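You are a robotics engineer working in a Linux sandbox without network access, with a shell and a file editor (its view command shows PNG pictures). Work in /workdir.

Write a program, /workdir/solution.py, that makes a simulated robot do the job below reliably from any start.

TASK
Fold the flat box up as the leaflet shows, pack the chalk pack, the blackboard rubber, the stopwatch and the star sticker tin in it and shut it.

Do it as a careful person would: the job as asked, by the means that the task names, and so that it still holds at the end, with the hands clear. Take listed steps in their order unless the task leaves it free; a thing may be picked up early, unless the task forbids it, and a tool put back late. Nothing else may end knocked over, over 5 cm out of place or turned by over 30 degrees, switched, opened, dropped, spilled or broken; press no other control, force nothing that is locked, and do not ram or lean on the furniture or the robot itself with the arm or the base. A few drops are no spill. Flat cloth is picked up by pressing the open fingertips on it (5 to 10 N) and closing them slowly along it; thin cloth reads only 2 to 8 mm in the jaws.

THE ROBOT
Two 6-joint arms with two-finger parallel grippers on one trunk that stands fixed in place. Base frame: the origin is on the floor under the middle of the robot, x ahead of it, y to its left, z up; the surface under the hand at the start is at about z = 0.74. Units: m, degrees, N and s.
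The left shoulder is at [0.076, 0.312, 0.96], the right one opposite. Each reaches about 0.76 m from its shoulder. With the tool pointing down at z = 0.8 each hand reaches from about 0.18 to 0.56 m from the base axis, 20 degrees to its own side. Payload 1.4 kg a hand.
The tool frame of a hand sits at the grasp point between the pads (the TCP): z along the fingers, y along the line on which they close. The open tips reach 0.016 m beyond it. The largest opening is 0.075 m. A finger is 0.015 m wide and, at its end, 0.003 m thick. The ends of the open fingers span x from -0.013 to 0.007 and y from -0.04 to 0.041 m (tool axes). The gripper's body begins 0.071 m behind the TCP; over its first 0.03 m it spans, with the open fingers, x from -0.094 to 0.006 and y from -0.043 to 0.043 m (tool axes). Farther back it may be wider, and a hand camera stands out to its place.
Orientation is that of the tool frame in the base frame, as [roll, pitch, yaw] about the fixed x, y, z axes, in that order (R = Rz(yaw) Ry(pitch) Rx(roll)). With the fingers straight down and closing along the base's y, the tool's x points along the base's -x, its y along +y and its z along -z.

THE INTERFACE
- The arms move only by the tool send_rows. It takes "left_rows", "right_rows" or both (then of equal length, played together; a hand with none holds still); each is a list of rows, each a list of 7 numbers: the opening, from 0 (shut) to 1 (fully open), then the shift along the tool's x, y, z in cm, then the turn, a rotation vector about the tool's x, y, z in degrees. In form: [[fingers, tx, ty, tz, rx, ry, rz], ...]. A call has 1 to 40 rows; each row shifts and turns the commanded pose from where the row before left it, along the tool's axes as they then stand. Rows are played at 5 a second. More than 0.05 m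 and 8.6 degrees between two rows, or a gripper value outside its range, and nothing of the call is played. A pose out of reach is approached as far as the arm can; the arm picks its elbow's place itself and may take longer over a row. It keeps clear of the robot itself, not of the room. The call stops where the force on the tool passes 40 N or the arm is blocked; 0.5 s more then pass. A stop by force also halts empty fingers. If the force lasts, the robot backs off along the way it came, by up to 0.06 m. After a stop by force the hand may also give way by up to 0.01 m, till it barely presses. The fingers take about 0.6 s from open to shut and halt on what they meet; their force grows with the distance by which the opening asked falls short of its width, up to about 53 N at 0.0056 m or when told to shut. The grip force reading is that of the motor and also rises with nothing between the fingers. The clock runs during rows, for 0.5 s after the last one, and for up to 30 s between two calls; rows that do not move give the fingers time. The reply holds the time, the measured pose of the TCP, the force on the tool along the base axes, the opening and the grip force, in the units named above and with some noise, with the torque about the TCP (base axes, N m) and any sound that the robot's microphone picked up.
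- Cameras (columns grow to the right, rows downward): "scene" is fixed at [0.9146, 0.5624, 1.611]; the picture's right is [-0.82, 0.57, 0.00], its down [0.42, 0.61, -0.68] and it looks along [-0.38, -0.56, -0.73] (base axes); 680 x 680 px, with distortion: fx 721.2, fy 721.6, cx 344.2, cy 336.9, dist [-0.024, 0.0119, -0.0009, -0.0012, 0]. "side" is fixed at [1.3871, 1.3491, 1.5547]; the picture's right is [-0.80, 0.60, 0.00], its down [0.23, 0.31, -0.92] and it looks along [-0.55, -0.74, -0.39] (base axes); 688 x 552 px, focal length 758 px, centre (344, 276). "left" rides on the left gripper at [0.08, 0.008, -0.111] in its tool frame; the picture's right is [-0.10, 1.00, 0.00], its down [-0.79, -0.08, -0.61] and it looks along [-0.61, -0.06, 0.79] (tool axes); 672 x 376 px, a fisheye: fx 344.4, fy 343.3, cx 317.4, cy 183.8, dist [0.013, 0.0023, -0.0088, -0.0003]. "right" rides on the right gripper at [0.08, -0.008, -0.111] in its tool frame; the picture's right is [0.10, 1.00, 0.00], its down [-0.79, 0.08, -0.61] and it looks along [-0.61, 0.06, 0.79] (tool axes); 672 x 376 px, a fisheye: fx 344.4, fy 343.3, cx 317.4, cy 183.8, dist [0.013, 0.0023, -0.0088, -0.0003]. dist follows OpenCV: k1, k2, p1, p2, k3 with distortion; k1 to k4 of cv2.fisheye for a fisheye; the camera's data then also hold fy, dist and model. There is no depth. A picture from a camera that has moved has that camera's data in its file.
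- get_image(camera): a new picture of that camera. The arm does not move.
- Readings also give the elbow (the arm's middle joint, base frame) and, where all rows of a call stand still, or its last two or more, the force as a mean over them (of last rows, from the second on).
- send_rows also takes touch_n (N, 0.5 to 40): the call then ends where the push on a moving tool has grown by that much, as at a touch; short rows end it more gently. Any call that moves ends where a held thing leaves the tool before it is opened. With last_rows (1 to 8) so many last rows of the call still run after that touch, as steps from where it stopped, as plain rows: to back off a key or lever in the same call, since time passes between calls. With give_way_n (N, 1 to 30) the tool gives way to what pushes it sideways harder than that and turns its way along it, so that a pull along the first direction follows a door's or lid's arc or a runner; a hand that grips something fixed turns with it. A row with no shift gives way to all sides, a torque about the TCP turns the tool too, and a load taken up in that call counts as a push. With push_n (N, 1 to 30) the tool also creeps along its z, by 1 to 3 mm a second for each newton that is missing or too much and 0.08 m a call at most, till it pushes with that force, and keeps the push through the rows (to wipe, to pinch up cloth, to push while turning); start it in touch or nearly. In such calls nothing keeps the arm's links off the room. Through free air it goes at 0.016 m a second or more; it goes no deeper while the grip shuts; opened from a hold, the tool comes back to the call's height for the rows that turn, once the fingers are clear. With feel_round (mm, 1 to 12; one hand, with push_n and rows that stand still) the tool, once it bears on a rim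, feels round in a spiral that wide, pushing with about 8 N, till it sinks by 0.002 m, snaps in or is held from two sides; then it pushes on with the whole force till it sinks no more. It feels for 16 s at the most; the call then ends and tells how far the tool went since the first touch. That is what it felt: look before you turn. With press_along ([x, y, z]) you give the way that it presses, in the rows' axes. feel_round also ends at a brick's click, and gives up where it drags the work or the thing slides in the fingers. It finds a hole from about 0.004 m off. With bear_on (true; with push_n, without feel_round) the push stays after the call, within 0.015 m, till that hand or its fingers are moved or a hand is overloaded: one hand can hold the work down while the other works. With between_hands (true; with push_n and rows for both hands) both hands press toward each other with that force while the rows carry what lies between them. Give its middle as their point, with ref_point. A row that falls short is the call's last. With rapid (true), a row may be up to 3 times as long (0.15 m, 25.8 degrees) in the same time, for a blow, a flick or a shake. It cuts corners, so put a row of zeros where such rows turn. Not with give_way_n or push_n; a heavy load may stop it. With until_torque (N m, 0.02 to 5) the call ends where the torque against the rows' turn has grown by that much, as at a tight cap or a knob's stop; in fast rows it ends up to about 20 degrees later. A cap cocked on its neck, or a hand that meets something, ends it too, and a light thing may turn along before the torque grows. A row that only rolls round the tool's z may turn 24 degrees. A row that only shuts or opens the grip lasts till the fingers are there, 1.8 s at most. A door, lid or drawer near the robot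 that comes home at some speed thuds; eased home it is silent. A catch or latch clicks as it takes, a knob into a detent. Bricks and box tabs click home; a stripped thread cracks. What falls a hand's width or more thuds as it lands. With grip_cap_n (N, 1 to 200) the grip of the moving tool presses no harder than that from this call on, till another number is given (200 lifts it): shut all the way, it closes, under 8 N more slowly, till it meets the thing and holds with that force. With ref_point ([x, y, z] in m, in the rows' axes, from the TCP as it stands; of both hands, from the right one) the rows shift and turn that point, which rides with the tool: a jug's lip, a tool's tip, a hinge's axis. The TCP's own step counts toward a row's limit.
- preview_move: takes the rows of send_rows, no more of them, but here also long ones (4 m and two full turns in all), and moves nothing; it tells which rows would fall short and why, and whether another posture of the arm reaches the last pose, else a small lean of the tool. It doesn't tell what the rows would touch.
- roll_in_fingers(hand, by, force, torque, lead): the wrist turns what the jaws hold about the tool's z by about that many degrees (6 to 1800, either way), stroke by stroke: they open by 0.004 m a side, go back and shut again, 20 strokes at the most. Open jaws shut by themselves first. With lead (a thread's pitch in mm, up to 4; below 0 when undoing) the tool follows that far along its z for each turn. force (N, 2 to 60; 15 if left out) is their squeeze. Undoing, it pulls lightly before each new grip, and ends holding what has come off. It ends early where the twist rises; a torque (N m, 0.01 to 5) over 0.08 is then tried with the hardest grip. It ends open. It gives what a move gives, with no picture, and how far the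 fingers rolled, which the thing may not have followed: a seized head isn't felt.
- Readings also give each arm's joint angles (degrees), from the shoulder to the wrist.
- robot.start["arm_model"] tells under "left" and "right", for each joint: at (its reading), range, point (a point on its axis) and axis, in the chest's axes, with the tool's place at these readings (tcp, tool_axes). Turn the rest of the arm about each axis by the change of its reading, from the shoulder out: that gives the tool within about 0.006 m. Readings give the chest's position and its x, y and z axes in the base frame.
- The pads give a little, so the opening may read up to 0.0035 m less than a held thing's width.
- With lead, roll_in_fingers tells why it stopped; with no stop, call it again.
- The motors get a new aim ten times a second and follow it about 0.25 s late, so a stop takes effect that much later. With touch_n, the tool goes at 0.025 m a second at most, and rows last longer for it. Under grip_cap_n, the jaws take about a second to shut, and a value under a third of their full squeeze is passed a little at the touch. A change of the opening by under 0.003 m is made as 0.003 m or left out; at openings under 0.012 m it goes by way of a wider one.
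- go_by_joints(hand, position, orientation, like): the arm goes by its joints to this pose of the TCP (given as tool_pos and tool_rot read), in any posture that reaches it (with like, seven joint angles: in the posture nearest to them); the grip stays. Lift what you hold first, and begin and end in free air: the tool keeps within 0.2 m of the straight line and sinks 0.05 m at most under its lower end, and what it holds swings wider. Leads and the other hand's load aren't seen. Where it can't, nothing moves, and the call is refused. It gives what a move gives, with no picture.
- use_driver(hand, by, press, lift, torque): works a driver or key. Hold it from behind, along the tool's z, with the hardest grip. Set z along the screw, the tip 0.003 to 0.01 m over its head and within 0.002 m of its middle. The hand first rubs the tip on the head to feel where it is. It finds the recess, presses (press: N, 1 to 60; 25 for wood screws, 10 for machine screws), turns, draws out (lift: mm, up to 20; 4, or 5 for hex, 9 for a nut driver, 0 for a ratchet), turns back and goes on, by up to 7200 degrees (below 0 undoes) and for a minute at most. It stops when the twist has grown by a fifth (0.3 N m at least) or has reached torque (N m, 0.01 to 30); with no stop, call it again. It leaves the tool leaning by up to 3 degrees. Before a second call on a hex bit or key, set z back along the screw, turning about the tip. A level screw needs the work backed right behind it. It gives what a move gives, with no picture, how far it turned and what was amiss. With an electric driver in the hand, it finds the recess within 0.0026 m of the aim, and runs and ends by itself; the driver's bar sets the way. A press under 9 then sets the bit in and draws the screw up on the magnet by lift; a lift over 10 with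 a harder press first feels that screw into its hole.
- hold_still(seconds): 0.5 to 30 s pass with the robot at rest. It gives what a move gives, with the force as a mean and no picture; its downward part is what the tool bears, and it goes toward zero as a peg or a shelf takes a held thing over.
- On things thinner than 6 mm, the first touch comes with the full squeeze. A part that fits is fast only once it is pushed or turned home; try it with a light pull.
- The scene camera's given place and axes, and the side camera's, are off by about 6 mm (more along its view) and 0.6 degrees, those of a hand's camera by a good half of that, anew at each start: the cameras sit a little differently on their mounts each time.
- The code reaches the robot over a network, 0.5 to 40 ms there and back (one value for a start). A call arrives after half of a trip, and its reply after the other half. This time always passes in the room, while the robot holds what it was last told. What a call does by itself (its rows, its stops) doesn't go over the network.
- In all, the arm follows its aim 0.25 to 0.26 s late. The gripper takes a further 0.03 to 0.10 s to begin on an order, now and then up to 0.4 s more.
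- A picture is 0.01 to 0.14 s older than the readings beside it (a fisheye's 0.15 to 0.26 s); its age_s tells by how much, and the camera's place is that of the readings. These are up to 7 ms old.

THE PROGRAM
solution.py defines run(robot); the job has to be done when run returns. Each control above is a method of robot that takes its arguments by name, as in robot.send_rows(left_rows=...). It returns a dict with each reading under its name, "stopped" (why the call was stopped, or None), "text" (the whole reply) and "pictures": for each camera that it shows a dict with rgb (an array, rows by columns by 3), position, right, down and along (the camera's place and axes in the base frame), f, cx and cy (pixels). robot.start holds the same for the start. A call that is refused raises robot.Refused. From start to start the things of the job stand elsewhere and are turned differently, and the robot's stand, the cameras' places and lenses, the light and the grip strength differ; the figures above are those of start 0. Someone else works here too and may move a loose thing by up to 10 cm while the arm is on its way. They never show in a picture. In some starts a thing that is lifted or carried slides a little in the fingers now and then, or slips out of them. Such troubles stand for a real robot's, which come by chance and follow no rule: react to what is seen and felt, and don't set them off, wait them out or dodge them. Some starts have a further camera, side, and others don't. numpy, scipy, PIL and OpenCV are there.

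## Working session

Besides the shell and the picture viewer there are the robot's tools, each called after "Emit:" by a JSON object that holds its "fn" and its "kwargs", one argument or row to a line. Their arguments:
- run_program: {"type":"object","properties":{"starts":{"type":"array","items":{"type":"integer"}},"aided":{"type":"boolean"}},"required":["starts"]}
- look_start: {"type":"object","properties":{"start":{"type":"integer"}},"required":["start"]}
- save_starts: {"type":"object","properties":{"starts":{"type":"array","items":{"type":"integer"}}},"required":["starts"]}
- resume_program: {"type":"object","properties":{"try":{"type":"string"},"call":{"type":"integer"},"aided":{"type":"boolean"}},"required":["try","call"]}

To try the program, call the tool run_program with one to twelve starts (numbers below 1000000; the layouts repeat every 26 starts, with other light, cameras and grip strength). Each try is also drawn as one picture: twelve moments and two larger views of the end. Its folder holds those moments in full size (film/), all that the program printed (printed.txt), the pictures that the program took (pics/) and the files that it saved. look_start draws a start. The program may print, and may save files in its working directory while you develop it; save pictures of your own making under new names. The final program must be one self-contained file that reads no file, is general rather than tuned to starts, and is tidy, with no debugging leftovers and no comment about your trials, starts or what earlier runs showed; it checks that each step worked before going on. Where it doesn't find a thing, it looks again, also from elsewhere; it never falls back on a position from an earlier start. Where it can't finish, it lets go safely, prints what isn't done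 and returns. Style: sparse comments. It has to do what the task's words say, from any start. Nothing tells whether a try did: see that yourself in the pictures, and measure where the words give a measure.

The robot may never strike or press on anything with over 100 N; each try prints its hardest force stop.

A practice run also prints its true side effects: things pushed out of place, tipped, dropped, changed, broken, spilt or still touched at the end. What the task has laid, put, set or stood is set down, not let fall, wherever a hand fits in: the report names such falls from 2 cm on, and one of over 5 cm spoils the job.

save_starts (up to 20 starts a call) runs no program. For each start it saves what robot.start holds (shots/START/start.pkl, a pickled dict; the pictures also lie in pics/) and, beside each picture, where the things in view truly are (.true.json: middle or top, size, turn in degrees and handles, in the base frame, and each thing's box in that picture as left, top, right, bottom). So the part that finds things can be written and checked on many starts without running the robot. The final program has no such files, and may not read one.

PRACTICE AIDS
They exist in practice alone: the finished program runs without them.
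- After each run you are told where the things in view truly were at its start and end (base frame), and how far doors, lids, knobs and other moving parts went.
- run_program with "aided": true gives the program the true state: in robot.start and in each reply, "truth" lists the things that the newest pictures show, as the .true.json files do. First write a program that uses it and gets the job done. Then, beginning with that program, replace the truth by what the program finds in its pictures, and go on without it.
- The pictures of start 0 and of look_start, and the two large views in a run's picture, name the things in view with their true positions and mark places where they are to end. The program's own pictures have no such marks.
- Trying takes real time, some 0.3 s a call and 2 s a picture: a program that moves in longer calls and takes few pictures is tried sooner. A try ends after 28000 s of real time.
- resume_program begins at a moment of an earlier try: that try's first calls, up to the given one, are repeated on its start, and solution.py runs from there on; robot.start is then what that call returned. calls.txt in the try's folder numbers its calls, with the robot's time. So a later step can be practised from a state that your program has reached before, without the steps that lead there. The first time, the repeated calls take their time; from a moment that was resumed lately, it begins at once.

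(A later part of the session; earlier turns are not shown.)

```bash
cd /workdir && cat job.py lid.py main.py
```

```text
# ---------------------------------------------------------------- choosing moves

HOVER = 0.06 * Z


def natural(arm, p, lean=0, twist=0):
    """The camera and the lean toward the arm's own base."""
    inward = np.degrees(np.arctan2(0.3 * arm.side - p[1], 0.06 - p[0]))
    return attitude(inward + twist, lean, inward)


def lean_of(aim):
    return np.degrees(np.arccos(np.clip(-aim.R[2, 2], -1, 1)))


def margins(arm, paths, obstacles=(), other=None):
    """The least room along each of some equally long paths."""
    sweep = Sweep(arm, [aim for path in paths for aim in path])
    room = np.min([sweep.room] + [sweep.gap_from(thing) for thing in obstacles], 0)
    if other:
        room = np.minimum(room, sweep.gap_to(other))
    return room.reshape(len(paths), -1).min(1)


def about(aim, p, axis, degrees):
    Q = turn(axis, degrees)
    return aim.but(p=p + Q @ (aim.p - p), R=Q @ aim.R)


def carried(aim, old, new):
    Q = turn(Z, new.yaw - old.yaw)
    return aim.but(p=new.origin + Q @ (aim.p - old.origin), R=Q @ aim.R)


def between(old, new, share):
    return old.at(old.origin + (new.origin - old.origin) * share, old.yaw + wrap(new.yaw - old.yaw) * share)


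def slack(aim):
    return aim.but(force=np.zeros(3))


def backed(aim, distance, **changes):
    return slack(aim).but(-distance * aim.R[:, 2], **changes)


def widths(aim, *mm):
    return [aim.but(width=w * MM) for w in mm]


# ---------------------------------------------------------------- looking


class Station:
    """The robot with what it knows of the box, the table and the tray."""

    def __init__(self, robot):
        self.bot = Bot(robot)
        self.arms = self.left, self.right = self.bot.left, self.bot.right
        self.box = Box([0.4, -0.1, TABLE], -120)
        self.scene = View(robot.start['pictures']['scene'])
        self.lenses = {arm: View(robot.start['pictures'][arm.name]) for arm in self.arms}
        self.table = self.tray = self.kept_free = None
        self.outcomes, self.goes = [{}], Counter()
        self.chance = np.random.default_rng(0)

    def other(self, arm):
        return self.right if arm is self.left else self.left

    @property
    def around(self):
        return [thing for thing in (self.table, self.tray and Grown(self.tray, 0.012)) if thing]

    def go(self, goals, *more):
        berth = 0
        for chance in (None, self.chance, self.chance, self.chance):
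            try:
                if travel(self.bot, goals, [self.box, *self.around, *more], berth, chance):
                    return
            except Short as reason:
                self.note(reason)
                berth = 0.03
        raise Again('no free way for the arms')

    def note(self, *what):
        pass

    def scene_view(self):
        view = View(self.bot.call('get_image', camera='scene')['pictures']['scene'])
        view.pose = self.scene.pose
        return view

    def hand_view(self, arm):
        self.bot.wait(0.5)
        view = View(self.bot.call('get_image', camera=arm.name)['pictures'][arm.name])
        view.joints = arm.joints_of(view.pose)
        view.pose = arm.camera(view.joints, arm.errors)
        return view

    def in_sight(self, arm, aims, points):
        """How many of the points the hand's camera has in its picture, clear of the fingers, at each aim."""
        lens, counts = self.lenses[arm], []
        for aim in aims:
            pose = aim.tcp + aim.R @ arm.mount[0], aim.R @ arm.mount[1]
            u, v = (lens.project(points, pose) / lens.rgb.shape[1::-1]).T
            near = np.linalg.norm(points - pose[0], axis=1) < 0.45
            counts.append((near & (np.abs(u - 0.5) < 0.47) & (v > 0.03) & (v < 0.7)).sum())
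        return np.array(counts)

    def viewpoints(self, arm, points):
        """Poses from which the hand's camera shows a good part of the points, the best first."""
        aims = []
        for _ in range(700):
            p = np.r_[points.mean(0)[:2] + self.chance.uniform(-0.22, 0.22, 2), TABLE + self.chance.uniform(0.08, 0.19)]
            aims.append(Aim(p, attitude(*self.chance.uniform(0, [360, 35, 360])), arm.aim.width))
        free = margins(arm, [[aim] for aim in aims], [Grown(thing, 0.015) for thing in [self.box, *self.around]]) > 0.022
        aims = [aim for aim, ok in zip(aims, free) if ok and aim.p[0] > 0.2]
        counts = self.in_sight(arm, aims, points)
        return [aims[i] for i in np.argsort(-counts) if counts[i] > 0.45 * counts.max()]

    def stand_aside(self, points, arms=None):
        """Park the arms where they hide least of the points from the scene camera."""
        eye, goals = self.scene.pose[0], {}
        for arm in arms or self.arms:
            places = parking(arm)[:3]
            balls = Sweep(arm, places).balls
            shadows = eye + (balls - eye) * ((eye[2] - TABLE) / (eye[2] - balls[..., 2:]))
            hidden = (np.linalg.norm(shadows[:, :, None] - points, axis=-1).min(1) < 0.07).mean(1)
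            there = np.array([np.linalg.norm(place.p - arm.aim.p) < 0.01 for place in places])
            goals[arm] = places[np.argmin(hidden + [0.04, 0, 0.06] - 0.07 * there)]
        self.go(goals)

    def find_blank(self):
        """Look for the flat blank with the scene camera, and with the hands' if that fails."""
        views = [self.scene]
        for attempt in range(5):
            if attempt:
                arm = self.arms[attempt % 2]
                self.go({arm: parking(arm)[1 + attempt // 2].but(R=natural(arm, parking(arm)[1 + attempt // 2].p))})
                views.append(self.hand_view(arm))
            else:
                self.stand_aside(edge_points(self.box))
                views.append(self.scene_view())
            box = search(views[-1], Box([0.4, 0, TABLE], 0), 0.36, range(0, 360, 2))[1]
            pose = views[-1].pose
            good, views[-1].pose = Fix(views[-1], box).good, pose
            if good:
                self.box, self.tray = box, TRAY.at((0.5, 0.1, TABLE), 0).found(views, 0.55)[0]
                self.table = Table(views, box, self.tray)
                return views
        raise GiveUp('the flat box is nowhere to be seen')

    def tour(self, arm, count=9):
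        """Picture the flat blank from postures that differ as much as they can."""
        aims = self.viewpoints(arm, edge_points(self.box))
        joints = np.array([inverse(arm.side, aim.tcp, aim.R)[0] for aim in aims]) * [2, 1.5, 1.5, 1, 1.3, 0.6]
        chosen = [0] if aims else []
        while len(chosen) < min(count, len(aims)):
            chosen.append(np.linalg.norm(joints[:, None] - joints[chosen], axis=-1).min(1).argmax())
        fixes = []
        while chosen:
            nearest = min(chosen, key=lambda i: np.abs(inverse(arm.side, aims[i].tcp, aims[i].R)[0] - arm.q).max())
            chosen.remove(nearest)
            with suppress(Again):
                self.go({arm: aims[nearest].but(width=SPAN)})
                view = self.hand_view(arm)
                fixes.append((view.joints, Fix(view, self.box)))
        self.stand_aside(edge_points(self.box), [arm])
        return fixes

    def survey(self):
        """Find the blank, and use it to learn where the hands and the cameras really are."""
        given = self.scene.pose
        for _ in range(3):
            self.scene.pose = given
            views = self.find_blank()
            fixes = {arm: self.tour(arm) for arm in self.arms}
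            scene = self.scene_view()
            now = search(scene, self.box, 0.12, range(-20, 21, 2))[1]
            before = search(views[1], self.box, 0.04, range(-4, 5, 2))[1]
            if np.linalg.norm(now.origin - before.origin) > 0.007 or min(sum(f.good for _, f in own) for own in fixes.values()) < 5:
                continue
            self.box = calibrate(self.box, Fix(scene, now), fixes)
            for arm, own in fixes.items():
                arm.aim = Aim(arm.tip(), arm.pose()[1], SPAN)
                for q, fix in own:
                    fix.view.pose = arm.camera(q, arm.errors)
                    views.append(fix.view)
            Q = turn(Z, self.box.yaw - now.yaw)
            scene.pose = self.box.origin + Q @ (given[0] - now.origin), Q @ given[1]
            resect(scene, self.box, SCENE_DOUBT, (8, 5, 3, 3))
            views[0].pose = views[1].pose = scene.pose
            self.scene, self.tray = scene, self.tray.found(views + [scene], 0.15)[0]
            self.table = Table(views + [scene], self.box, self.tray)
            return
        raise GiveUp('the cameras could not be squared with the flat box')

    def box_view(self, arm=None):
        view = self.hand_view(arm) if arm else self.scene_view()
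        balls = np.concatenate([arm_balls(own.side, own.joints(), np.array(own.width)) for own in self.arms])
        return view.hidden_by(balls, np.tile(RADII, 2) + 0.025)

    def glance(self):
        return [self.box_view()] + [self.box_view(arm) for arm in self.arms
                                    if self.in_sight(arm, [arm.aim], edge_points(self.box))[0] > 20]

    def expect(self, *outcomes):
        """In each outcome, the likeliest first, folds come to some angle give or take some degrees; its first fold matters most."""
        self.outcomes = outcomes
        self.box = self.box.folded({name: angle for name, (angle, _) in outcomes[0].items()})

    def fit(self, views, place):
        """The outcome that fits best: the share of its edges that were found, the box, and what is still vague."""
        fits = []
        for rank, folds in enumerate(self.outcomes):
            doubts = {name: doubt for name, (_, doubt) in folds.items() if doubt}
            box, score, share, spread = track(views, place.folded({name: angle for name, (angle, _) in folds.items()}), doubts)
            vague = [name for name in list(doubts)[:1] if spread[name] > max(3, doubts[name] / 8)]
            fits.append((score - 2 * rank, share * (spread['place'] < 2), box, vague))
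        best, share, box, vague = max(fits, key=lambda fit: fit[0])
        rivals = [rival for score, _, rival, _ in fits if score > best - 6]
        return share, box, vague + [name for name in NAMES if any(abs(rival.angles[name] - box.angles[name]) > 20 for rival in rivals)]

    def look(self):
        """Find the box and its doubtful folds anew, from elsewhere if need be."""
        views = self.glance()
        for attempt in range(6):
            share, box, vague = fit = self.fit(views, self.box)
            if share < 0.6 and attempt:
                moved = search(views[0], self.box, 0.14 * attempt, range(-30 * attempt, 30 * attempt + 1, 2))[1]
                share, box, vague = max(fit, self.fit(views, moved), key=lambda fit: fit[0])
            if share > 0.6 and (not vague or attempt > 2):
                self.box, self.outcomes = box, [{}]
                return
            if share > 0.6:
                self.box = self.box.at(box.origin, box.yaw)
            with suppress(Again):
                if attempt == 0:
                    self.stand_aside(edge_points(self.box))
                    views[0] = self.box_view()
                else:
                    arm = self.arms[attempt % 2]
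                    for aim in self.viewpoints(arm, edge_points(self.box, vague or NAMES))[:1]:
                        self.go({arm: aim})
                        views.append(self.box_view(arm))
        raise GiveUp('the box is out of sight')

    def approach(self, goals, *more):
        """Go to where a step begins, and make sure that the box has stayed where it was."""
        self.go(goals, *more)
        self.confirm(goals, *more)

    def confirm(self, goals, *more):
        arm = max(goals, key=lambda arm: self.in_sight(arm, [arm.aim], edge_points(self.box))[0])
        edges = Edges(self.box_view(arm), self.box).match(4)
        if edges.found.sum() < 0.55 * edges.seen.sum() + 4:
            before = self.box
            self.look()
            if np.abs(before.local(self.box.point((0, 100, 0))) - [0, 100, 0]).max() > 3 or abs(before.yaw - self.box.yaw) > 1.5:
                raise Again('the box has moved')
            self.go(goals, *more)


# ---------------------------------------------------------------- back wall and lid

BACK_PLACE = (0.388, -0.12, -124)
FLAP_PLACES = {'right wing': (0.37, -0.115, -128), 'tuck': (0.365, -0.1, -154), 'left wing': (0.362, -0.088, -82)}
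LAST_PLACE = (0.355, -0.095, -113)
POISED, BENT, NEARLY_SHUT = 116, 130, 157  # angles of the lid from the table
WINGS_IN = {'back': (91, 0), 'left wing': (88, 0), 'right wing': (88, 0)}
SHUT = {**WINGS_IN, 'lid': (91, 0), 'tuck': (100, 0)}
AJAR = {**WINGS_IN, 'lid': (72, 8), 'tuck': (100, 0)}
OPEN = {'back': (52, 15), 'lid': (32, 15), 'tuck': (100, 10), 'left wing': (72, 8), 'right wing': (72, 8)}


def swung(box, angle, share=0.77):
    """The box with its lid at this angle from the table; the back wall takes a share of the change till it is upright."""
    back = min(90, box.angles['back'] + (angle - swing(box)) * share)
    return box.folded({'back': back, 'lid': angle - back})


def clear(arm, paths, stages, skip=()):
    """How far each path keeps the hand, its pads apart, from the box as it stands at each of its aims."""
    balls = Sweep(arm, [aim for path in paths for aim in path]).balls[:, ABOVE_PADS].reshape(len(paths), len(stages), -1, 3)
    return np.min([(stage.distance(balls[:, i], skip) - RADII[ABOVE_PADS]).min(1) for i, stage in enumerate(stages)], 0)


def astride(box, first_lean, last_lean):
    """The right hand astride the lid's edge: one fingertip behind the lid, the other so far out and ahead of it."""
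    def at(angle, out=52, ahead=30, force=(0, 0, 0)):
        lean, width = np.interp(angle, [60, 115], [first_lean, last_lean]), np.hypot(out, ahead) * MM
        R = box.R @ turn(Y, 12) @ turn(X, lean) @ attitude(180 + np.degrees(np.arctan2(out, ahead)))
        down = -box.R @ rising(max(angle, 90 + lean), Y)[0] * 0.056
        return Aim(swung(box, angle).point((68, 298.5, 0), 'lid') + down, R, width, box.R @ force, TIP + (0.007, width / 2, 0))
    return at


def on_left_wing(box, flip, out, lean):
    """The left hand's shut fingertips on the outer face of the left wing."""
    def at(angle, wing, force=0):
        z = box.R @ unit(np.r_[np.tan(np.radians([out, lean])), -1])
        x = unit(np.cross(box.R @ X, z)) * flip
        tip = swung(box, angle).folded({'left wing': wing}).point((-117, 250, -2.5), 'left wing')
        return Aim(tip, np.column_stack([x, np.cross(z, x), z]), 0, box.R @ X * force)
    return at


class Lidder(Folder):
    def with_front_held(self, options, stages):
        return self.teamwork(options, lambda arm, worker, _: self.front_holder(arm, worker, stages))

    def raise_back(self):
        """Lift the box by its front to get a finger under a wing, and fold up the back wall with the lid."""
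        box = self.box
        ups = [box.folded({'back': min(a, 90), 'lid': max(a - 90, 0)}) for a in np.linspace(min(swing(box) + 23, 50), 115, 9)]
        downs = [box.folded({'back': back, 'lid': 13}) for back in (90, 70, 50, 37)]

        def plan(y, lean, trail):
            def at(stage, force=0):
                z = box.R @ attitude(0, lean, np.interp(swing(stage), [65, 115], [0, trail]))[:, 2]
                _, along, inward = stage.frame('lid')[0].T
                across = unit(np.cross(along, z))
                tip = stage.point((138, y, 0), 'lid') + 0.04 * (z - max(z @ inward, 0) * inward)
                return Aim(tip, np.column_stack([np.cross(across, z), across, z]), SPAN, force * across, TIP - Y * SPAN / 2)

            up = [at(ups[0])] + [at(stage, 3) for stage in ups]
            down = [at(stage, force) for stage, force in zip(downs, (1.5, 1, 0, 0))]
            return up[0].but(box.R @ X * 0.042), up, down + [backed(down[-1], 0.07)]

        options = []
        for y, lean, trail in product((210, 240), (48, 42), (0, 15, 30)):
            beside, up, down = parts = plan(y, lean, trail)
            gap = clear(self.right, [up[1:]], ups, ['right wing'])[0]
            options.append((self.right, [beside, *up[1::2], down[-1]], max(-gap, 0) + 4e-4 * (48 - lean) + 1e-4 * trail, parts))
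        room, arm, (beside, up, down), grip = self.with_front_held(options, ups[-3:])
        yield room
        self.approach({self.left: backed(grip, 0.05), arm: beside.but(0.05 * Z)})
        take(self.left, grip)
        arm.move(beside)
        held = slack(self.left.aim)
        self.left.move(about(held, box.point((0, -86.5, 0)), box.R @ X, 8).but(0.03 * Z))
        arm.move(up[0])
        self.expect({'back': (40, 25), 'lid': (12, 10)})
        self.left.move(held, held.but(force=-12 * Z))
        arm.move(*up)
        self.bot.wait(8)
        arm.move(*down)
        let_go(self.left)

    def fold_flap(self, name):
        """Take a wing or the tuck flap by its faces and bend it well over, swinging the lid where that makes room."""
        box, now, out = self.box, self.box.angles[name], PANELS[name][1]
        arm = self.left if 'left' in name else self.right
        if name == 'tuck':
            spots, along, slants, swings = [(-20, 318), (20, 318)], X, range(30, 106, 15), (-20, 0, 20)
        else:
            spots, along, slants, swings = [(117 * out[0], y) for y in (225, 250)], Y, (40, 55, 70, 90), (0, 20, 40)
        grips = []
        for spot, slant, flip in product(spots, slants, (1, -1)):
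            z = -heading(slant)[:2] @ [along, out]
            grips.append(((*spot, MID), np.column_stack([np.cross(flip * Z, z), flip * Z, z])))
        options = []
        for top, change in product((136, 128, 119), swings):
            stages = [swung(box, swing(box) + change * t, 0.7).folded({name: now + (top - now) * t}) for t in np.linspace(0, 1, 6)]
            stages.append(box.folded({name: SET * top}))
            paths = [[stage.aim(*grip, name=name) for stage in stages] for grip in grips]
            for grip, path, gap in zip(grips, paths, clear(arm, paths, stages, [name])):
                cost = 5e-5 * abs(change) + 4e-4 * (136 - top) + 2 * max(-0.001 - gap, 0)
                ends = [backed(path[i], 0.035, width=0.05) for i in (0, -1)]
                options.append((arm, path[::2] + path[5:6] + ends, cost, (grip, top, change)))
        room, _, (grip, top, change), hold = self.with_front_held(options, [swung(box, swing(box) + max(swings))])
        yield room

        def at(angle, share):
            return swung(box, swing(box) + change * share, 0.7).folded({name: angle}).aim(*grip, name=name)

        first = at(now, 0).but(width=0.05)
        self.approach({arm: backed(first, 0.035), self.other(arm): backed(hold, 0.05)})
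        take(self.other(arm), hold, 6)
        self.expect({name: (now, 20), 'back': (box.angles['back'], 8), 'lid': (box.angles['lid'], 6)})
        take(arm, first)
        self.expect({name: (SET * top, 45), 'back': (box.angles['back'], 8), 'lid': (box.angles['lid'], 6)})
        arm.move(*[at(now + (top - now) * t, t) for t in np.linspace(0, 1, 16)])
        self.bot.wait(20)
        arm.move(*[at(top * (SET + (1 - SET) * t), t) for t in np.linspace(1, 0, 7)])
        let_go(arm, 40, 0.035)
        let_go(self.other(arm))

    def crease_tuck(self):
        """Push the flap down between the open fingers and pinch it flat on the lid, so that it will pass the front wall."""
        box, start, now = self.box, swing(self.box), self.box.angles['tuck']

        def plan(camera, x, top, slant):
            R = box.R @ turn(X, top - 90) @ attitude(camera, slant, 180)

            def at(angle, tuck, radius, behind=25):
                stage = swung(box, angle)
                _, along, inward = stage.frame('lid')[0].T
                c, s = heading(tuck)[:2] * radius * MM
                width = s + behind * MM
                tip = stage.point((x, 300, MID), 'lid') + c * along + s * inward
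                return Aim(tip, R, width, at=TIP + np.sign(inward @ R[:, 1]) * Y * width / 2)

            down = [backed(at(start, now, 25), 0.03), at(start, now, 25), at(start + 1, now + 14, 25),
                    at(top, max(now + 20, 108), 27), at(top, 128, 34, 12), at(top, 142, 41, 5), at(top, 158, 48, 4)]
            pinch = at(top, 180, 48, 0)
            away = [at(angle, 180, depth).but(width=0.07, at=TIP - np.sign(down[0].at[1]) * Y * 0.03)
                    for angle, depth in ((top - 8, 40), (start + 4, 20), (start + 4, -20))]
            return down, pinch, away

        options = []
        for camera, x, top, slant in product((0, 180), (-40, 0, 40), (62, 70, 78), (-15, 0, 15, 30)):
            down, pinch, away = parts = plan(camera, x, top, slant)
            options.append((self.right, down[::2] + away, 5e-4 * (top - 62) + 1e-4 * abs(slant), parts))
        room, arm, (down, pinch, away), hold = self.with_front_held(options, [swung(box, 85)])
        yield room
        self.approach({arm: down[0], self.left: backed(hold, 0.05)})
        take(self.left, hold, 6)
        self.expect({'tuck': (100, 30), 'back': (41, 12), 'lid': (18, 12)})
        for aim in down[1:]:
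            arm.move(aim, step=0.008)
        arm.move(*widths(pinch, 14, 7, 0, 0, 0), grip_cap_n=200)
        self.bot.wait(15)
        arm.move(*widths(pinch, 20, 40, 60), *away)
        let_go(self.left)

    def shut_lid(self):
        """Push the lid over with a fingertip while two others keep its wings in, and press it home."""
        box, left, right, start = self.box, self.left, self.right, swing(self.box)
        options = []
        for first_lean, last_lean in product((0, 12, 24), (0, 10)):
            push = astride(box, first_lean, last_lean)
            late = [push(POISED, 29, 34), push(NEARLY_SHUT, 29, 40), push(182, 52, 0, -20 * Z)]
            early = [push(start - 6).but(HOVER), push(start - 6), push(90), push(BENT)]
            room = min(margins(right, [late], self.around)[0], 0.02)
            options.append((right, early, 1e-4 * (first_lean + 2 * last_lean) - room, (push, late, room)))
        if start > BENT:
            push, _, room = min(options, key=lambda option: option[2])[3]
            yield room
            self.approach({right: push(start - 10, 52, 0).but(0.03 * Z)})
            return self.press_home(push)
        held_room, _, (push, late, room), stop = self.teamwork(options, lambda arm, worker, _: self.backstop(arm, worker))
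        wings = [on_left_wing(box, *choice) for choice in product((1, -1), (15, 25), (0, 15, 30))]
        paths = [[wing(POISED, 74).but(-0.035 * box.R @ X), wing(POISED, 92, 4), wing(NEARLY_SHUT, 92, 4)] for wing in wings]
        rooms = np.minimum(margins(left, paths, self.around, Sweep(right, late[:2])), 0.02)
        best = np.argmax(rooms - [1.5e-4 * lean_of(path[0]) for path in paths] + self.whims(len(paths)))
        yield min(held_room, room, rooms[best])
        self.approach({right: push(start - 6).but(HOVER), left: backed(stop, 0.04)})
        self.bot.move({left: [stop], right: [push(start - 6)]})
        self.expect(OPEN)
        try:
            self.bend_lid(push, start)
            self.go({left: paths[best][0]})
            self.swing_over(push, wings[best])
        except Again:
            self.draw_back(push)
            raise
        self.press_home(push)

    def backstop(self, arm, worker):
        """Where shut fingertips before the front wall keep the box from sliding while the lid comes over, and their room."""
        stops = [self.box.aim((x, -95, 22), attitude(camera, lean, toward))
                 for x, camera, lean, toward in product((0, 30), range(0, 360, 30), (25, 35, 45), (-100, -125, -150))]
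        room = margins(arm, [[stop, backed(stop, 0.04)] for stop in stops], self.around, worker)
        sweep = Sweep(arm, stops)
        room = np.min([room, sweep.gap_from(self.box, ABOVE_PADS) + 0.012]
                      + [sweep.gap_from(swung(self.box, a), skip=FRONT) - 0.004 for a in (110, 120, BENT)], 0)
        best = np.argmax(np.minimum(room, 0.02) - [1e-4 * lean_of(stop) for stop in stops])
        return stops[best], room[best]

    def lid_angle(self):
        """The lid's angle from the table, by the fingertip behind it."""
        _, y, z = self.box.local(self.right.tip(self.right.aim.at))
        return np.degrees(np.arctan2(z - 50, y - 88))

    def bend_lid(self, push, start):
        """Crease the lid while the box can't slide, so that it takes little force from then on."""
        self.right.busy = True
        self.right.move(*[push(a, force=a / 45 * rising(a, Y)[1]) for a in np.linspace(start, BENT, 8)], step=0.015)
        self.bot.wait(8)
        self.right.move(push(POISED))
        self.box = swung(self.box, POISED)
        self.left.move(backed(self.left.aim, 0.04))

    def swing_over(self, push, wing):
        left, right, inward = self.left, self.right, -self.box.R @ X
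        self.bot.move({right: [push(POISED, 40, 32)], left: [wing(POISED, 74)]})
        for a in range(POISED, 183, 7):
            ahead, force = np.interp(a, [POISED, NEARLY_SHUT], [32, 40]), 2 * rising(a, Y)[1] * (a > POISED) - 3.5 * X - Z
            self.bot.move({right: [push(a, 29, ahead, force)], left: [wing(min(a, self.lid_angle() + 7, NEARLY_SHUT), 95, 4.5)]}, persist=2)
            if self.lid_angle() > NEARLY_SHUT - 5:
                self.bot.move({right: [push(NEARLY_SHUT + 3, 40, 36, -3 * Z), push(NEARLY_SHUT + 5, 52, 0, -4 * Z)],
                               left: [slack(left.aim).but(0.03 * inward), slack(left.aim).but(0.06 * inward + 0.02 * Z)]}, persist=2)
                return
        raise Again('the lid jams')

    def draw_back(self, push):
        """Let the lid swing open against the fingertip."""
        self.left.move(slack(self.left.aim).but(self.box.R @ [-0.025, -0.01, 0.01]), persist=1)
        self.right.move(*[push(a) for a in np.linspace(min(self.lid_angle(), NEARLY_SHUT), 45, 8)], push(45).but(HOVER), persist=1)
        self.right.busy = False
        self.expect(OPEN)

    def press_home(self, push):
        self.expect(SHUT, AJAR, OPEN)
        for a, weight in ((166, 5), (171, 8), (176, 12), (182, 20)):
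            self.right.move(push(a, 52, 0, -weight * Z), step=0.004, persist=1)
        self.bot.wait(15)
        self.right.move(*lift_off(self.right))

    def lid_flaps(self):
        self.achieve('folding up the back wall', self.raise_back, lambda now: now['back'] + now['lid'] > 42, BACK_PLACE)
        for name, place in FLAP_PLACES.items():
            self.achieve(f'folding in the {name}', lambda: self.fold_flap(name), lambda now: now[name] > 63, place)
            if name == 'tuck':
                self.achieve('creasing the tuck', self.crease_tuck, lambda now: now['tuck'] > 97, place)

    def close(self):
        self.achieve('shutting the lid', self.shut_lid, lambda now: now['back'] + now['lid'] > 176.5, LAST_PLACE, 5)


# ---------------------------------------------------------------- the job


def do_job(job):
    stages = {'finding the flat box': job.prepare, 'folding its walls': job.walls, 'folding its lid': job.lid_flaps,
              'packing it': job.pack, 'shutting it': job.close}
    for i, stage in enumerate(stages.values()):
        try:
            stage()
        except (GiveUp, Again, job.bot.robot.Refused) as reason:
            print(f'Stuck at: {reason}. Not done: {", ".join(list(stages)[i:])}.')
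            break
    else:
        print('The box is folded, packed and shut.')
    job.withdraw()
    if job.tray_home:
        print('Not done: putting the tray back.')


def run(robot):
    do_job(Packer(robot))
```

```bash
cd /workdir && cat fold.py
```

```text
# ---------------------------------------------------------------- handling the box

FRONT = ('front', 'top', 'inner', 'left front ear', 'right front ear')
SIDES_PLACE, EARS_PLACE, FRONT_PLACE = (0.39, -0.15, -129), (0.385, -0.12, -151), (0.39, -0.135, -143)
LOCKED = dict.fromkeys(FRONT + ('left side', 'right side'), (90, 0))
SPRUNG = {**LOCKED, 'front': (60, 15), 'inner': (40, 15), 'left front ear': (83, 8), 'right front ear': (83, 8)}
UNLOCKED = {**SPRUNG, 'front': (30, 15), 'inner': (0, 0)}
SET = 0.59  # share of its sharpest fold that a crease keeps after half a minute


def hand_of(name):
    return -1 if 'left' in name else 1


def swing(box):
    return box.angles['back'] + box.angles['lid']


def rising(degrees, out=X):
    """The way along a flap that has risen so far, and the normal of its inner face."""
    c, s = heading(degrees)[:2]
    return out * c + Z * s, Z * c - out * s


def tray_gap(tray, points):
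    """How far the points keep from the tray and from what may stand on it."""
    return tray.distance(points).min(-1) - 0.02 * (tray.distance(points * [1, 1, 0] + TABLE * Z).min(-1) == 0)


def bear(arm, spot):
    """Touch lightly first, so that the force acts from where the fingertip really is."""
    light = slack(spot).but(force=-5 * Z)
    arm.move(slack(spot).but(0.012 * Z), slack(spot), light, step=0.012)
    here = arm.tip(spot.at)
    arm.move(light.but(p=here), spot.but(p=here))
    arm.busy = True


def lift_off(arm, height=0.07):
    aim, arm.busy = slack(arm.aim), False
    return [aim, aim.but(0.012 * Z), aim.but(height * Z)]


def take(arm, grip, press=0):
    arm.move(grip, step=0.012, grip_cap_n=200)
    arm.move(*widths(grip, *np.linspace(0.7 * grip.width / MM, 0, 4), 0), grip.but(width=0, force=-press * Z))
    arm.busy = True
    if arm.width < 0.0012:
        raise Again('the fingers are empty')


def let_go(arm, width=30, distance=0.055):
    aim, arm.busy = slack(arm.aim), False
    arm.move(aim, *widths(aim, 0.4 * width, 0.8 * width, width, width), backed(aim, distance, width=width * MM))


class Handler(Station):
    def whims(self, count):
        """Some noise for a choice, so that a step that has failed is tried in another way."""
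        return self.chance.normal(0, 0.002 * min(self.goes['setback'], 3), count)

    def holder(self, arm, worker, spots, boxes, force):
        """The best way for a shut hand to press one of the spots while the other arm is at work, and its room."""
        leans = [(0, 0), *product((15, 30, 42), range(0, 360, 45))]
        turns = np.array([attitude(camera, *lean) for camera in range(0, 360, 30) for lean in leans])
        aims = [Aim(p, R, 0, -force * Z) for p in self.box.point([(*spot, 3) for spot in spots])
                for R in turns[inverse(arm.side, p - turns @ TIP, turns)[1] > 0] if self.table.support(p) > 0.008]
        if not aims:
            return None, -1
        room = margins(arm, [[aim] for aim in aims], self.around, worker)
        order = np.argsort([0.0003 * lean_of(aim) for aim in aims] - np.minimum(room, 0.025))[:400]
        aims = [aims[i] for i in order]
        room = margins(arm, [[aim, slack(aim).but(HOVER)] for aim in aims], boxes + self.around, worker)
        best = np.argmax(np.minimum(room, 0.025) - [0.0003 * lean_of(aim) for aim in aims])
        return aims[best], room[best]

    def teamwork(self, options, find_holder, most=3):
        """From options (arm, path, cost, details), the one that leaves most room with a holding hand beside it."""
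        room = np.zeros(len(options))
        for arm in self.arms:
            own = [i for i, option in enumerate(options) if option[0] is arm]
            if own:
                room[own] = np.minimum(margins(arm, [options[i][1] for i in own], self.around), 0.02)
        best, costs = (-np.inf, None), [option[2] for option in options] + self.whims(len(options))
        for i in np.argsort(costs - room)[:most]:
            (arm, path, _, details), cost = options[i], costs[i]
            if room[i] - cost > best[0]:
                hold, hold_room = find_holder(self.other(arm), Sweep(arm, path), path[-1].p)
                self.note(arm.name, room[i], hold_room, cost)
                best = max(best, (min(room[i], hold_room) - cost, (min(room[i], hold_room), arm, details, hold)), key=lambda b: b[0])
        return best[1]

    def front_grips(self):
        return [self.box.aim((x, -83, 24), attitude(camera, lean, 0), 36)
                for x, camera, lean in product(range(-75, 76, 25), (0, 180), (-45, -35, -20, 0, 20, 35, 45))]

    def front_holder(self, arm, worker, boxes=()):
        grips = self.front_grips()
        room = margins(arm, [[grip, backed(grip, 0.05)] for grip in grips], self.around, worker)
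        sweep = Sweep(arm, grips)
        own = np.min([sweep.gap_from(box, skip=FRONT) for box in [self.box, *boxes]], 0)
        room = np.minimum(room, np.where(own < 0.006, own - 0.02, own + 0.01))
        best = np.argmax(np.minimum(room, 0.025) - [1e-4 * lean_of(grip) for grip in grips])
        return grips[best], room[best]

    def clearance(self, box, origins):
        """Room for the box at each origin: off the tray and the leaflet, clear of the robot, and on the table."""
        moves = origins[:, None] - box.origin
        rim = edge_points(box)[::2] + moves
        spots = product((-75, 75), (-55, 55)) if box.angles['inner'] > 80 else product((-90, 110), (-95, 80))
        room = [tray_gap(self.tray, rim) - 0.012, self.table.distance(rim).min(1) - 0.015, rim[..., 0].min(1) - 0.165,
                self.table.support(box.point([(*spot, 0) for spot in spots]) + moves).min(1)]
        if self.kept_free:
            room.append(self.kept_free.distance(edge_points(box, ['base']) + moves).min(1))
        return np.min(room, 0)

    def drawback(self, box, origins, place):
        """What speaks against the box at each origin, reckoned like a lack of room."""
        lack = np.maximum(0.008 - self.clearance(box, origins), 0)
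        astray = np.linalg.norm(origins[:, :2] - place[:2], axis=1)
        return 0.002 * ((astray / 0.03) ** 2 + (wrap(box.yaw - place[2]) / 9) ** 2 + (lack / 0.003) ** 2)

    def room_at(self, box, step):
        here, self.box = self.box, box
        room = next(step())
        self.box = here
        return min(room, 0.01) + 2 * min(room, 0)

    def better_place(self, step, place, snags):
        """Where, near the place that suits the step, the box should go first, if anywhere."""
        origins = table_grid(np.array(place[:2]) - [0.1, 0.16], (21, 27), 0.01).reshape(-1, 3)
        boxes = [self.box.at(origins[0], place[2] + change) for change in range(-30, 31, 3)]
        costs = np.array([self.drawback(box, origins, place) for box in boxes]) + 0.004
        luck = np.argsort(costs.ravel() - 0.005 * self.chance.gumbel(size=costs.size))
        best = self.room_at(self.box, step) - self.drawback(self.box, self.box.origin[None], place)[0] - 0.003 * snags, None
        for k, i in zip(*np.unravel_index([costs.argmin(), *luck[:30]], costs.shape)):
            box = self.box.at(origins[i], boxes[k].yaw)
            step_size = np.hypot(np.linalg.norm(box.origin - self.box.origin) / 0.014, wrap(box.yaw - self.box.yaw) / 5)
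            if 0.01 - costs[k, i] > best[0] + 0.002 and step_size > 1:
                best = max(best, (self.room_at(box, step) - costs[k, i], box), key=lambda b: b[0])
        return best[1]

    def drag(self, goal):
        """Slide the flat blank a stretch toward the goal under both hands' fingertips."""
        box = self.box
        share = min(1, 0.1 / np.linalg.norm(goal.origin - box.origin), 15 / max(abs(wrap(goal.yaw - box.yaw)), 1))
        stages = [between(box, goal, share * t / 0.8) for t in np.linspace(0, 1, 9)]
        options = {arm: [] for arm in self.arms}
        spots = [*product((-70, 0, 70), (-160, -110, -50, 10, 60, 110, 170, 230)), *product((-125, 125), (-110, 0, 110, 230))]
        for arm, spot in product(self.arms, spots):
            points = np.array([stage.point((*spot, 3)) for stage in stages])
            if self.table.support(points).min() > 0.015:
                pull = 3.5 * unit(points[-1] - points[0]) - 10 * Z
                turns = [natural(arm, points[4], lean, twist) for lean, twist in product((0, 15, 30, 42), (-70, 0, 70))]
                paths = [[Aim(p, R, 0, pull) for p in points] for R in turns]
                room = margins(arm, [path[::4] + [slack(path[0]).but(HOVER)] for path in paths], self.around)
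                score = np.minimum(room, 0.02) - [0.0003 * lean_of(path[0]) for path in paths] + self.whims(len(paths))
                options[arm] += [(score[i], paths[i], Sweep(arm, paths[i][::8])) for i in np.argsort(-score)[:2] if room[i] > 0]

        def merit(pair):
            (ours, left, sweep), (theirs, right, other) = pair
            middle = (left[0].p + right[0].p) / 2 - box.point((0, 70, 0))
            spread = min(np.linalg.norm(left[0].p - right[0].p), 0.35) - np.linalg.norm(middle)
            return min(ours, theirs, sweep.gap_to(other).min() - 0.01) + 0.04 * spread

        pair = max(product(*options.values()), key=merit, default=None)
        if not pair:
            raise Again('no room for the arms')
        paths = {arm: path for arm, (_, path, _) in zip(self.arms, pair)}
        self.approach({arm: slack(path[0]).but(HOVER) for arm, path in paths.items()})
        for arm, path in paths.items():
            bear(arm, path[0].but(force=-10 * Z))
        self.box = between(box, goal, share)
        self.bot.move({arm: [aim.but(arm.aim.p - path[0].p) for aim in path] for arm, path in paths.items()}, step=0.008)
        self.bot.move({arm: lift_off(arm) for arm in self.arms})

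    def wall_grips(self):
        if self.box.angles['inner'] > 80:
            return self.front_grips()
        grips = []
        for name in ('left side', 'right side'):
            s = hand_of(name)
            for y, flip, lean in product((-25, 0, 25), (-1, 1), (-30, -15, 0, 15, 30)):
                R = turn(Z, lean) @ np.column_stack([s * flip * Y, -flip * Z, -s * X])
                if self.box.angles[name] > 25:
                    grips.append(self.box.aim((s * 128, y, MID), R, 40, name=name))
        return grips

    def haul(self, arm, goal):
        """Take the box, held by a wall, as far toward the goal as the arm has room."""
        grip = slack(arm.aim)
        stages = [between(self.box, goal, t) for t in np.linspace(0, 1, 9)]
        path = [carried(grip, self.box, stage).but(0.004 * Z) for stage in stages]
        room = margins(arm, [[aim] for aim in path], self.around, Sweep(self.other(arm), [self.other(arm).aim]))
        end = max(np.cumprod(room > min(room[0], 0.003) - 0.003).sum() - 1, 0)
        self.box = stages[end]
        arm.move(*path[:end + 1], path[end].but(-0.004 * Z), path[end].but(-0.004 * Z, force=-6 * Z))

    def carry(self, goal):
        stages = [between(self.box, goal, t) for t in np.linspace(0, 1, 5)]
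        grips, best = self.wall_grips(), (-np.inf, None, None)
        skip = FRONT if self.box.angles['inner'] > 80 else family('left side') + family('right side')
        for arm in self.arms:
            room = margins(arm, [[aim] for grip in grips for aim in [backed(grip, 0.05)] + [carried(grip, self.box, stage) for stage in stages]],
                           self.around).reshape(len(grips), -1)
            room[:, 0] = np.minimum(room[:, 0], Sweep(arm, grips).gap_from(self.box, skip=skip) - 0.004)
            score = np.clip(np.minimum.accumulate(room, 1), -0.005, 0.012).sum(1) - [2e-4 * lean_of(grip) for grip in grips]
            best = max(best, (score.max(), arm, grips[score.argmax()]), key=lambda b: b[0])
        _, arm, grip = best
        self.approach({arm: backed(grip, 0.05), self.other(arm): parking(self.other(arm))[0]})
        take(arm, grip)
        self.haul(arm, goal)
        let_go(arm)

    def free_hands(self):
        """Let go of whatever the hands hold or press, and draw them back."""
        for arm in self.arms:
            arm.relax()
            if arm.aim.p[2] < 0.9 or arm.busy:
                arm.aim = arm.aim.but(p=arm.tip(arm.aim.at))
                with suppress(Again):
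                    let_go(arm, max(arm.width / MM + 12, arm.aim.width / MM), 0.045)
                    arm.move(arm.aim.but(Z * np.clip(0.86 - arm.aim.p[2], 0.02, 0.07)))

    def achieve(self, what, step, done, place, tries=4):
        """Repeat a step till the pictures show it done. A step first yields the room that its plan leaves, then acts."""
        moves = snags = self.goes['setback'] = 0
        while not done(self.box.angles):
            if tries == 0:
                raise GiveUp(what)
            try:
                goal = moves < 7 and swing(self.box) < 120 and self.better_place(step, place, snags)
                if goal:
                    moves, snags = moves + 1, 0
                    (self.carry if self.wall_grips() else self.drag)(goal)
                else:
                    tries -= 1
                    for room in step():
                        if room < -0.008:
                            raise Again('no room for the arms')
                    self.goes['setback'] += 1
            except Again as reason:
                self.note(reason)
                self.goes['setback'] += 1
                snags += 1
                self.free_hands()
            self.look()


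# ---------------------------------------------------------------- sides, ears and front wall


class Folder(Handler):
    def lift_blank(self):
        """Pin the left side, get the blank up by its right edge, and so start both side creases."""
        box, push = self.box, 11 + 2 * (self.goes['lift'] % 3)

        def plan(camera, y):
            def outer(p, lean, force=(0, 0, 0), width=75):
                R = turn(Y, lean) @ attitude(camera)
                return box.aim(p, R, width, force, at=TIP + np.sign(R[0, 1]) * Y * width / 2 * MM)

            def rim(angle, radius=252.3, over=0):
                return np.array([-101.5, y, MID]) + np.array([radius, over]) @ rising(angle)

            def hooked(angle, width=75):
                lean, depth = np.interp(angle, [6, 58], [25, 32]), np.interp(angle, [6, 58], [24, 32])
                return outer(rim(angle, over=-1.5) - depth * rising(90 - lean)[0], lean, width=width)

            butt = [outer((159, y, z), 3.5) for z in (60, 12, 4, 0)]
            butt += [outer((x, y, 0), 3.5, (-push * share, 0, -4)) for x, share in ((158, 0), (156, 0.2), (154, 0.4), (152, 0.7), (151, 1))]
            flick = [outer(rim(a, over=-1.5), 3.5 - min(0.7 * a, 23), np.array([-push, 1.5]) @ rising(a))
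                     for a in (2, 6, 12, 19, 26, 33, 38)]
            flick += [outer(rim(38, 268), -17), outer(rim(27, 274), 0)]
            hook = [outer(p, 25) for p in ((175, y, 50), (170, y, 7), (140, y, 5))] + [hooked(a) for a in range(6, 59, 4)]
            hook += [hooked(58, width) for width in (65, 52, 39, 26, 13, 0, 0)]
            lower = []
            for tilt in np.linspace(58, 0, 13):
                flap = 58 + (58 - tilt) * 0.45
                p = rim(tilt, 203) + 17 * rising(flap)[0]
                lower.append(box.aim(p, turn(Y, 90 - flap) @ attitude(camera)))
            return butt, flick, hook, lower

        options = []
        for camera, y in product((90, -90), (-25, 0, 25, 50)):
            parts = plan(camera, y)
            path = [parts[0][0], parts[0][-1], parts[1][3], parts[1][6], *parts[2][1:16:4], parts[3][0], parts[3][-1]]
            options.append((self.right, path, 5e-5 * abs(y - 25), parts))
        tilted = [box.folded({'left side': a}).resting_on('left side') for a in (30, 60)]

        def in_line(arm, worker, push):
            return self.holder(arm, worker, [(-124, box.local(push)[1] + y) for y in (-10, 5)], tilted, 22)

        room, _, parts, pin = self.teamwork(options, in_line)
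        yield room
        butt, flick, hook, lower = parts
        started = box.angles['left side'] > 9
        self.approach({self.left: slack(pin).but(HOVER), self.right: hook[0] if started else butt[0]})
        bear(self.left, pin)
        self.expect({'left side': (27, 16), 'right side': (42, 22)})
        self.goes['lift'] += 1
        if not started:
            self.right.move(*butt, step=0.012)
            self.right.move(*flick, step=0.045, degrees=8)
        self.right.move(*hook)
        self.right.busy = True
        off = lift_off(self.left)
        self.left.move(*off[:2], off[1].but(box.R @ [-0.05, 0, 0.08]))
        self.right.move(*lower, lower[-1].but(force=-8 * Z))
        self.bot.wait(3)
        let_go(self.right, 36)

    def fold_side(self, name):
        """Push a side over almost flat and hold it there, so that it springs back to upright."""
        box, s, start = self.box, hand_of(name), self.box.angles[name]
        low, press = max(start - 22, 15), 19 + 2 * self.goes[name]

        def plan(camera, y, tilt):
            def at(angle, force=0):
                lean = np.interp(angle, [30, 75, 110], [35, 10, 0])
                along, inward = rising(angle, s * X)
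                finger = rising(max(angle, 90 - lean), s * X)
                depth, off = np.interp(angle, [90, 130], [13, 9]), np.interp(angle, [90, 120, 150], [5, 3.5, 2.5])
                p = np.array([s * 101.5, y, MID]) + 49.3 * along - np.array([depth, off]) @ finger
                return box.aim(p, turn(Y, s * lean) @ attitude(camera, tilt, -90), 0, force * inward)
            return at

        options = []
        for arm, camera, y, tilt in product(self.arms, (90, -90), (-45, 0, 45), (0, 12, 24)):
            at = plan(camera, y, tilt)
            path = [at(low).but(box.R @ X * s * 0.015 + 0.05 * Z), at(low), at(75, 3), at(110, 6), at(150, press)]
            options.append((arm, path, 1e-4 * abs(y) + 4e-4 * tilt, at))
        boxes = [box.folded({name: a}) for a in (start, 80, 120, 150)]

        def in_line(arm, worker, push):
            spots = [(-s * x, box.local(push)[1] + y) for x, y in product((25, 50, 75), (-25, 0, 25))]
            return self.holder(arm, worker, spots, boxes, 22)

        room, arm, at, hold = self.teamwork(options, in_line, 5)
        yield room
        beside = at(low).but(box.R @ X * s * 0.015)
        self.approach({arm: beside.but(0.06 * Z), self.other(arm): slack(hold).but(HOVER)})
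        bear(self.other(arm), hold)
        self.expect({name: (start, 35)})
        arm.move(beside)
        arm.move(*[at(a, np.interp(a, [start, 135], [0, 7])) for a in np.linspace(low, 135, 14)])
        self.goes[name] += 1
        ears = family(name)[1:]
        self.expect({name: (90, 20), **dict.fromkeys(ears, (-30, 20))}, {name: (35, 15), **dict.fromkeys(ears, (0, 0))})
        for force in np.linspace(10, press, 4):
            arm.move(at(150, force))
            self.bot.wait(1)
        self.bot.wait(30)
        beside = at(90).but(box.R @ X * s * 0.012)
        arm.move(*[at(a) for a in np.linspace(150, 90, 7)], beside, beside.but(0.05 * Z))
        self.other(arm).move(*lift_off(self.other(arm)))

    def fold_ear(self, name, top):
        """Take an ear by its faces from above and roll the wrist."""
        s, way, now = hand_of(name), 1 if 'back' in name else -1, self.box.angles[name]
        box = self.box.folded({PANELS[name][0]: 92})

        def plan(flip, slant):
            R = turn(Z, s * way * slant) @ np.column_stack([flip * way * Y, np.cross(-s * X, flip * way * Y), -s * X])
            p = (s * 133, way * (126 if flip > 0 else 113 - 0.4 * min(slant, 0)), MID)
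            return lambda angle, width=0: box.folded({name: angle}).aim(p, R, width, name=name)

        options = []
        grips = [(1, 0), (1, 14), (1, 24), (-1, 0), (-1, 14), (-1, -14)]
        for arm, (flip, slant), ahead, end in product(self.arms, grips, (0, 15, 30), (top, 110)):
            at, start = plan(flip, slant), now + ahead
            if start < end - 30 and (end == top or now < 45):
                path = [at(start, 68).but(0.04 * Z), at(start, 68)] + [at(a) for a in np.linspace(start, end, 5)]
                options.append((arm, path, 2e-4 * (ahead + abs(slant)) + 4e-4 * (top - end), (at, start, end)))
        spots = list(product((-65, 0, 65), (-165, -115, -45, 45, 112, 170, 240)))
        boxes = [box.folded({name: a}) for a in (0, 45, 90, 135)]
        room, arm, (at, start, end), hold = self.teamwork(options, lambda arm, worker, _: self.holder(arm, worker, spots, boxes, 11))
        yield room
        self.approach({arm: at(start, 68).but(0.04 * Z), self.other(arm): slack(hold).but(HOVER)})
        bear(self.other(arm), hold)
        self.expect({name: (now, 30)})
        take(arm, at(start, 68))
        self.expect({name: (SET * end, 60)})
        arm.move(*[at(a) for a in np.linspace(start, end, 15)])
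        self.bot.wait(25 * (end == top))
        arm.move(*[at(a) for a in np.linspace(end, SET * end, 9)])
        let_go(arm)
        self.other(arm).move(*lift_off(self.other(arm)))

    def start_front(self, tilt=52):
        """Pin the front wall and tip the box toward it by its right side, so that a finger gets under the wall later."""
        box, options = self.box, []
        for camera, lean, y in product((-90, 90), (0, 15, 25), (0, 20)):
            grip = box.aim((101.5, y, 26), attitude(camera, lean, 90), 40)
            path = [about(grip.but(width=0), box.point((0, -86.5, MID)), box.R @ X, a) for a in np.linspace(0, tilt, 11)]
            options.append((self.right, [grip.but(HOVER)] + path[::2], 2e-4 * (25 - lean), (grip, path)))
        spots = [(x, -116) for x in (-50, -20, 10)]
        boxes = [box.folded({'front': a}).resting_on('front') for a in (0, tilt)]
        room, _, (grip, path), pin = self.teamwork(options, lambda arm, worker, _: self.holder(arm, worker, spots, boxes, 20))
        yield room
        self.approach({self.right: grip.but(HOVER), self.left: slack(pin).but(HOVER)})
        bear(self.left, pin)
        take(self.right, grip)
        self.expect({'front': (22, 12)})
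        self.right.move(*path)
        self.bot.wait(3)
        self.right.move(*path[:3:-1])
        off = lift_off(self.left, 0.02)
        self.left.move(*off, off[-1].but(box.R @ [0, -0.04, 0.05]))
        self.right.move(*path[3::-1])
        let_go(self.right)

    def fold_front(self):
        """Raise the front wall, roll it over the ears between the open fingers, and pinch its tabs into their slots."""
        box, start = self.box, self.box.angles['front']

        def plan(camera, first_x, first_tilt):
            def finger(which, y, z, lean, width, force=(0, 0), x=-40, tilt=0):
                R = turn(X, lean) @ attitude(camera, tilt, 180)
                return box.aim((x, y, z), R, width, (0, *force), at=TIP + which * np.sign(R[1, 1]) * Y * width / 2 * MM)

            def raising(angle):
                lean = np.interp(angle, [50, 90], [28, 20])
                along, inward = rising(angle, -Y)
                p = [0, -86.5, MID] + 104 * along - np.array([16, 4]) @ rising(max(angle, 90 - lean), -Y)
                x, tilt = np.interp(angle, [45, 90], [first_x, -40]), np.interp(angle, [45, 90], [first_tilt, 0])
                return finger(1, *p[1:], lean, np.interp(angle, [30, 70], [0, 62]), 3 * inward[1:], x, tilt)

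            def rolling(angle):
                (c, s), (half_c, half_s) = heading(angle)[:2], heading(angle / 2)[:2]
                y, z = -86.5 + 6.8 * half_s + 36 * s - 4 * c, 50.6 + 6.8 * half_c + 36 * c + 2 * s
                lean, force = np.interp(angle, [90, 140, 180], [20, 6, 0]), np.interp(angle, [0, 30, 100, 180], [4, 7, 7, 0])
                width = (y + 89) / heading(lean)[0] + np.interp(angle, [60, 100], [25, 0]) if angle > 60 else 62
                return finger(1, y, z, lean, min(width, 62), (force * max(c, 0), -force * s))

            up = [raising(a) for a in range(15, 91, 5) if a > start - 25]
            down = [slack(up[0]).but(box.R @ [0, -0.025, z]) for z in (0.05, 0)]
            low = [finger(1, -62, 20, 0, 30)] + [finger(1, -60, z, 0, 32) for z in (12, 6)]
            return down, up, [rolling(a) for a in range(10, 151, 10)], low, lambda width, push=3: finger(-1, max(-88.5, -83.5 - width / 2), 6, 0, width, (0, -push))

        options = []
        for camera in (0, 180):
            top_room = self.wall_top(plan(camera, 0, 0)[-1](0))[1] + 0.004
            for x, tilt in product((-40, -60), (0, 15)):
                down, up, over, low, pinch = parts = plan(camera, x, tilt)
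                path = down + [up[0], up[len(up) // 2], up[-1]] + over[::4] + low[-1:]
                options.append((self.left, path, 3e-4 * tilt - 2 * min(top_room, 0.01), (parts, top_room)))
        spots = list(product((-30, 0, 30, 65), (0, 25, 50)))
        room, arm, (parts, top_room), hold = self.teamwork(options, lambda arm, worker, _: self.holder(arm, worker, spots, [box], 20))
        yield min(room, top_room)
        down, up, over, low, pinch = parts
        self.approach({arm: down[0], self.right: slack(hold).but(HOVER)})
        bear(self.right, hold)
        arm.move(*down)
        self.goes['front'] += 1
        self.expect(SPRUNG, UNLOCKED)
        arm.follow(*up, stride=3, degrees=8, persist=2)
        arm.follow(*over, degrees=8, persist=2)
        arm.relax()
        arm.move(*low, step=0.005, persist=2)
        for width in (21, 18, 18, 18):
            if box.local(arm.tip())[2] > 9:
                arm.move(*[pinch(width)] * 3, *[pinch(width + 11, 7)] * 4, persist=3)
        arm.move(*[pinch(width) for width in (21, 21, 16, 16, 12, 12)], persist=3)
        self.seat_tabs(pinch)
        arm.aim = Aim(arm.tip(), arm.aim.R)
        let_go(arm, 30, 0.08)
        self.right.move(*lift_off(self.right, 0.04 if self.right.aim.p[2] > TABLE + 0.03 else 0.08))

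    def seat_tabs(self, pinch):
        """Pinch the double wall flat; if its tabs don't click in, press on its top and loosen the pinch."""
        left, right, clicks = self.left, self.right, self.bot.clicks
        left.busy = True
        self.expect(LOCKED, SPRUNG, UNLOCKED)
        for force in (0, 18, 24, 29, 33):
            for _ in range(4):
                left.move(*[pinch(0)] * 5, persist=3)
                if left.width < 0.0105:
                    break
                left.move(*[pinch(left.width / MM + 5, 6)] * 3, persist=3)
            if left.width < 0.005:
                raise Again('the front wall is not between the fingers')
            if force == 18:
                right.move(*lift_off(right, 0.085))
                self.box = self.box.at(self.box.point((0, self.box.local(left.tip())[1] + 84.5, 0)), self.box.yaw)
                top = self.wall_top(left.aim)[0]
                self.go({right: slack(top).but(0.03 * Z)})
                bear(right, top.but(force=-8 * Z))
            if force:
                with suppress(Short):
                    right.move(right.aim.but(force=-force * Z), persist=2)
            if self.bot.clicks < clicks + 2:
                left.move(*[pinch(12.5)] * 5, persist=3)
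            if self.bot.clicks >= clicks + 2:
                break

    def wall_top(self, pinch):
        """How the right hand can best press on the front wall that the left hand pinches, and its room."""
        choices = list(product((50, 65, 80), (90, 270), (0, 15, -15, 30, -30, 45, -45), (0, 12, 24)))
        tops = [self.box.aim((x, -83, 53), attitude(camera + skew, lean, 0), 0, -28 * Z) for x, camera, skew, lean in choices]
        room = margins(self.right, [[top, slack(top).but(0.03 * Z)] for top in tops], [], Sweep(self.left, [pinch]))
        best = np.argmax(np.minimum(room, 0.01) - [1e-4 * abs(skew) + 2e-4 * lean for _, _, skew, lean in choices])
        return tops[best], room[best]

    def walls(self):
        self.achieve('lifting the blank', self.lift_blank, lambda now: now['left side'] > 18 and now['right side'] > 25,
                     SIDES_PLACE, 6)
        for name in ('right side', 'left side'):
            self.achieve(f'folding up the {name}', lambda: self.fold_side(name), lambda now: now[name] > 86.5, SIDES_PLACE)
        for end, top, enough in (('front', 140, 74), ('back', 153, 85)):
            for name in (f'right {end} ear', f'left {end} ear'):
                self.achieve(f'folding in the {name}', lambda: self.fold_ear(name, top), lambda now: now[name] > enough,
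                             EARS_PLACE, 6)
        self.achieve('starting the front wall', self.start_front, lambda now: now['front'] > 15, FRONT_PLACE)
        self.achieve('locking the front wall', self.fold_front,
                     lambda now: now['inner'] > 80 and (self.bot.clicks > 1 or self.goes['front'] > 2), FRONT_PLACE)
```

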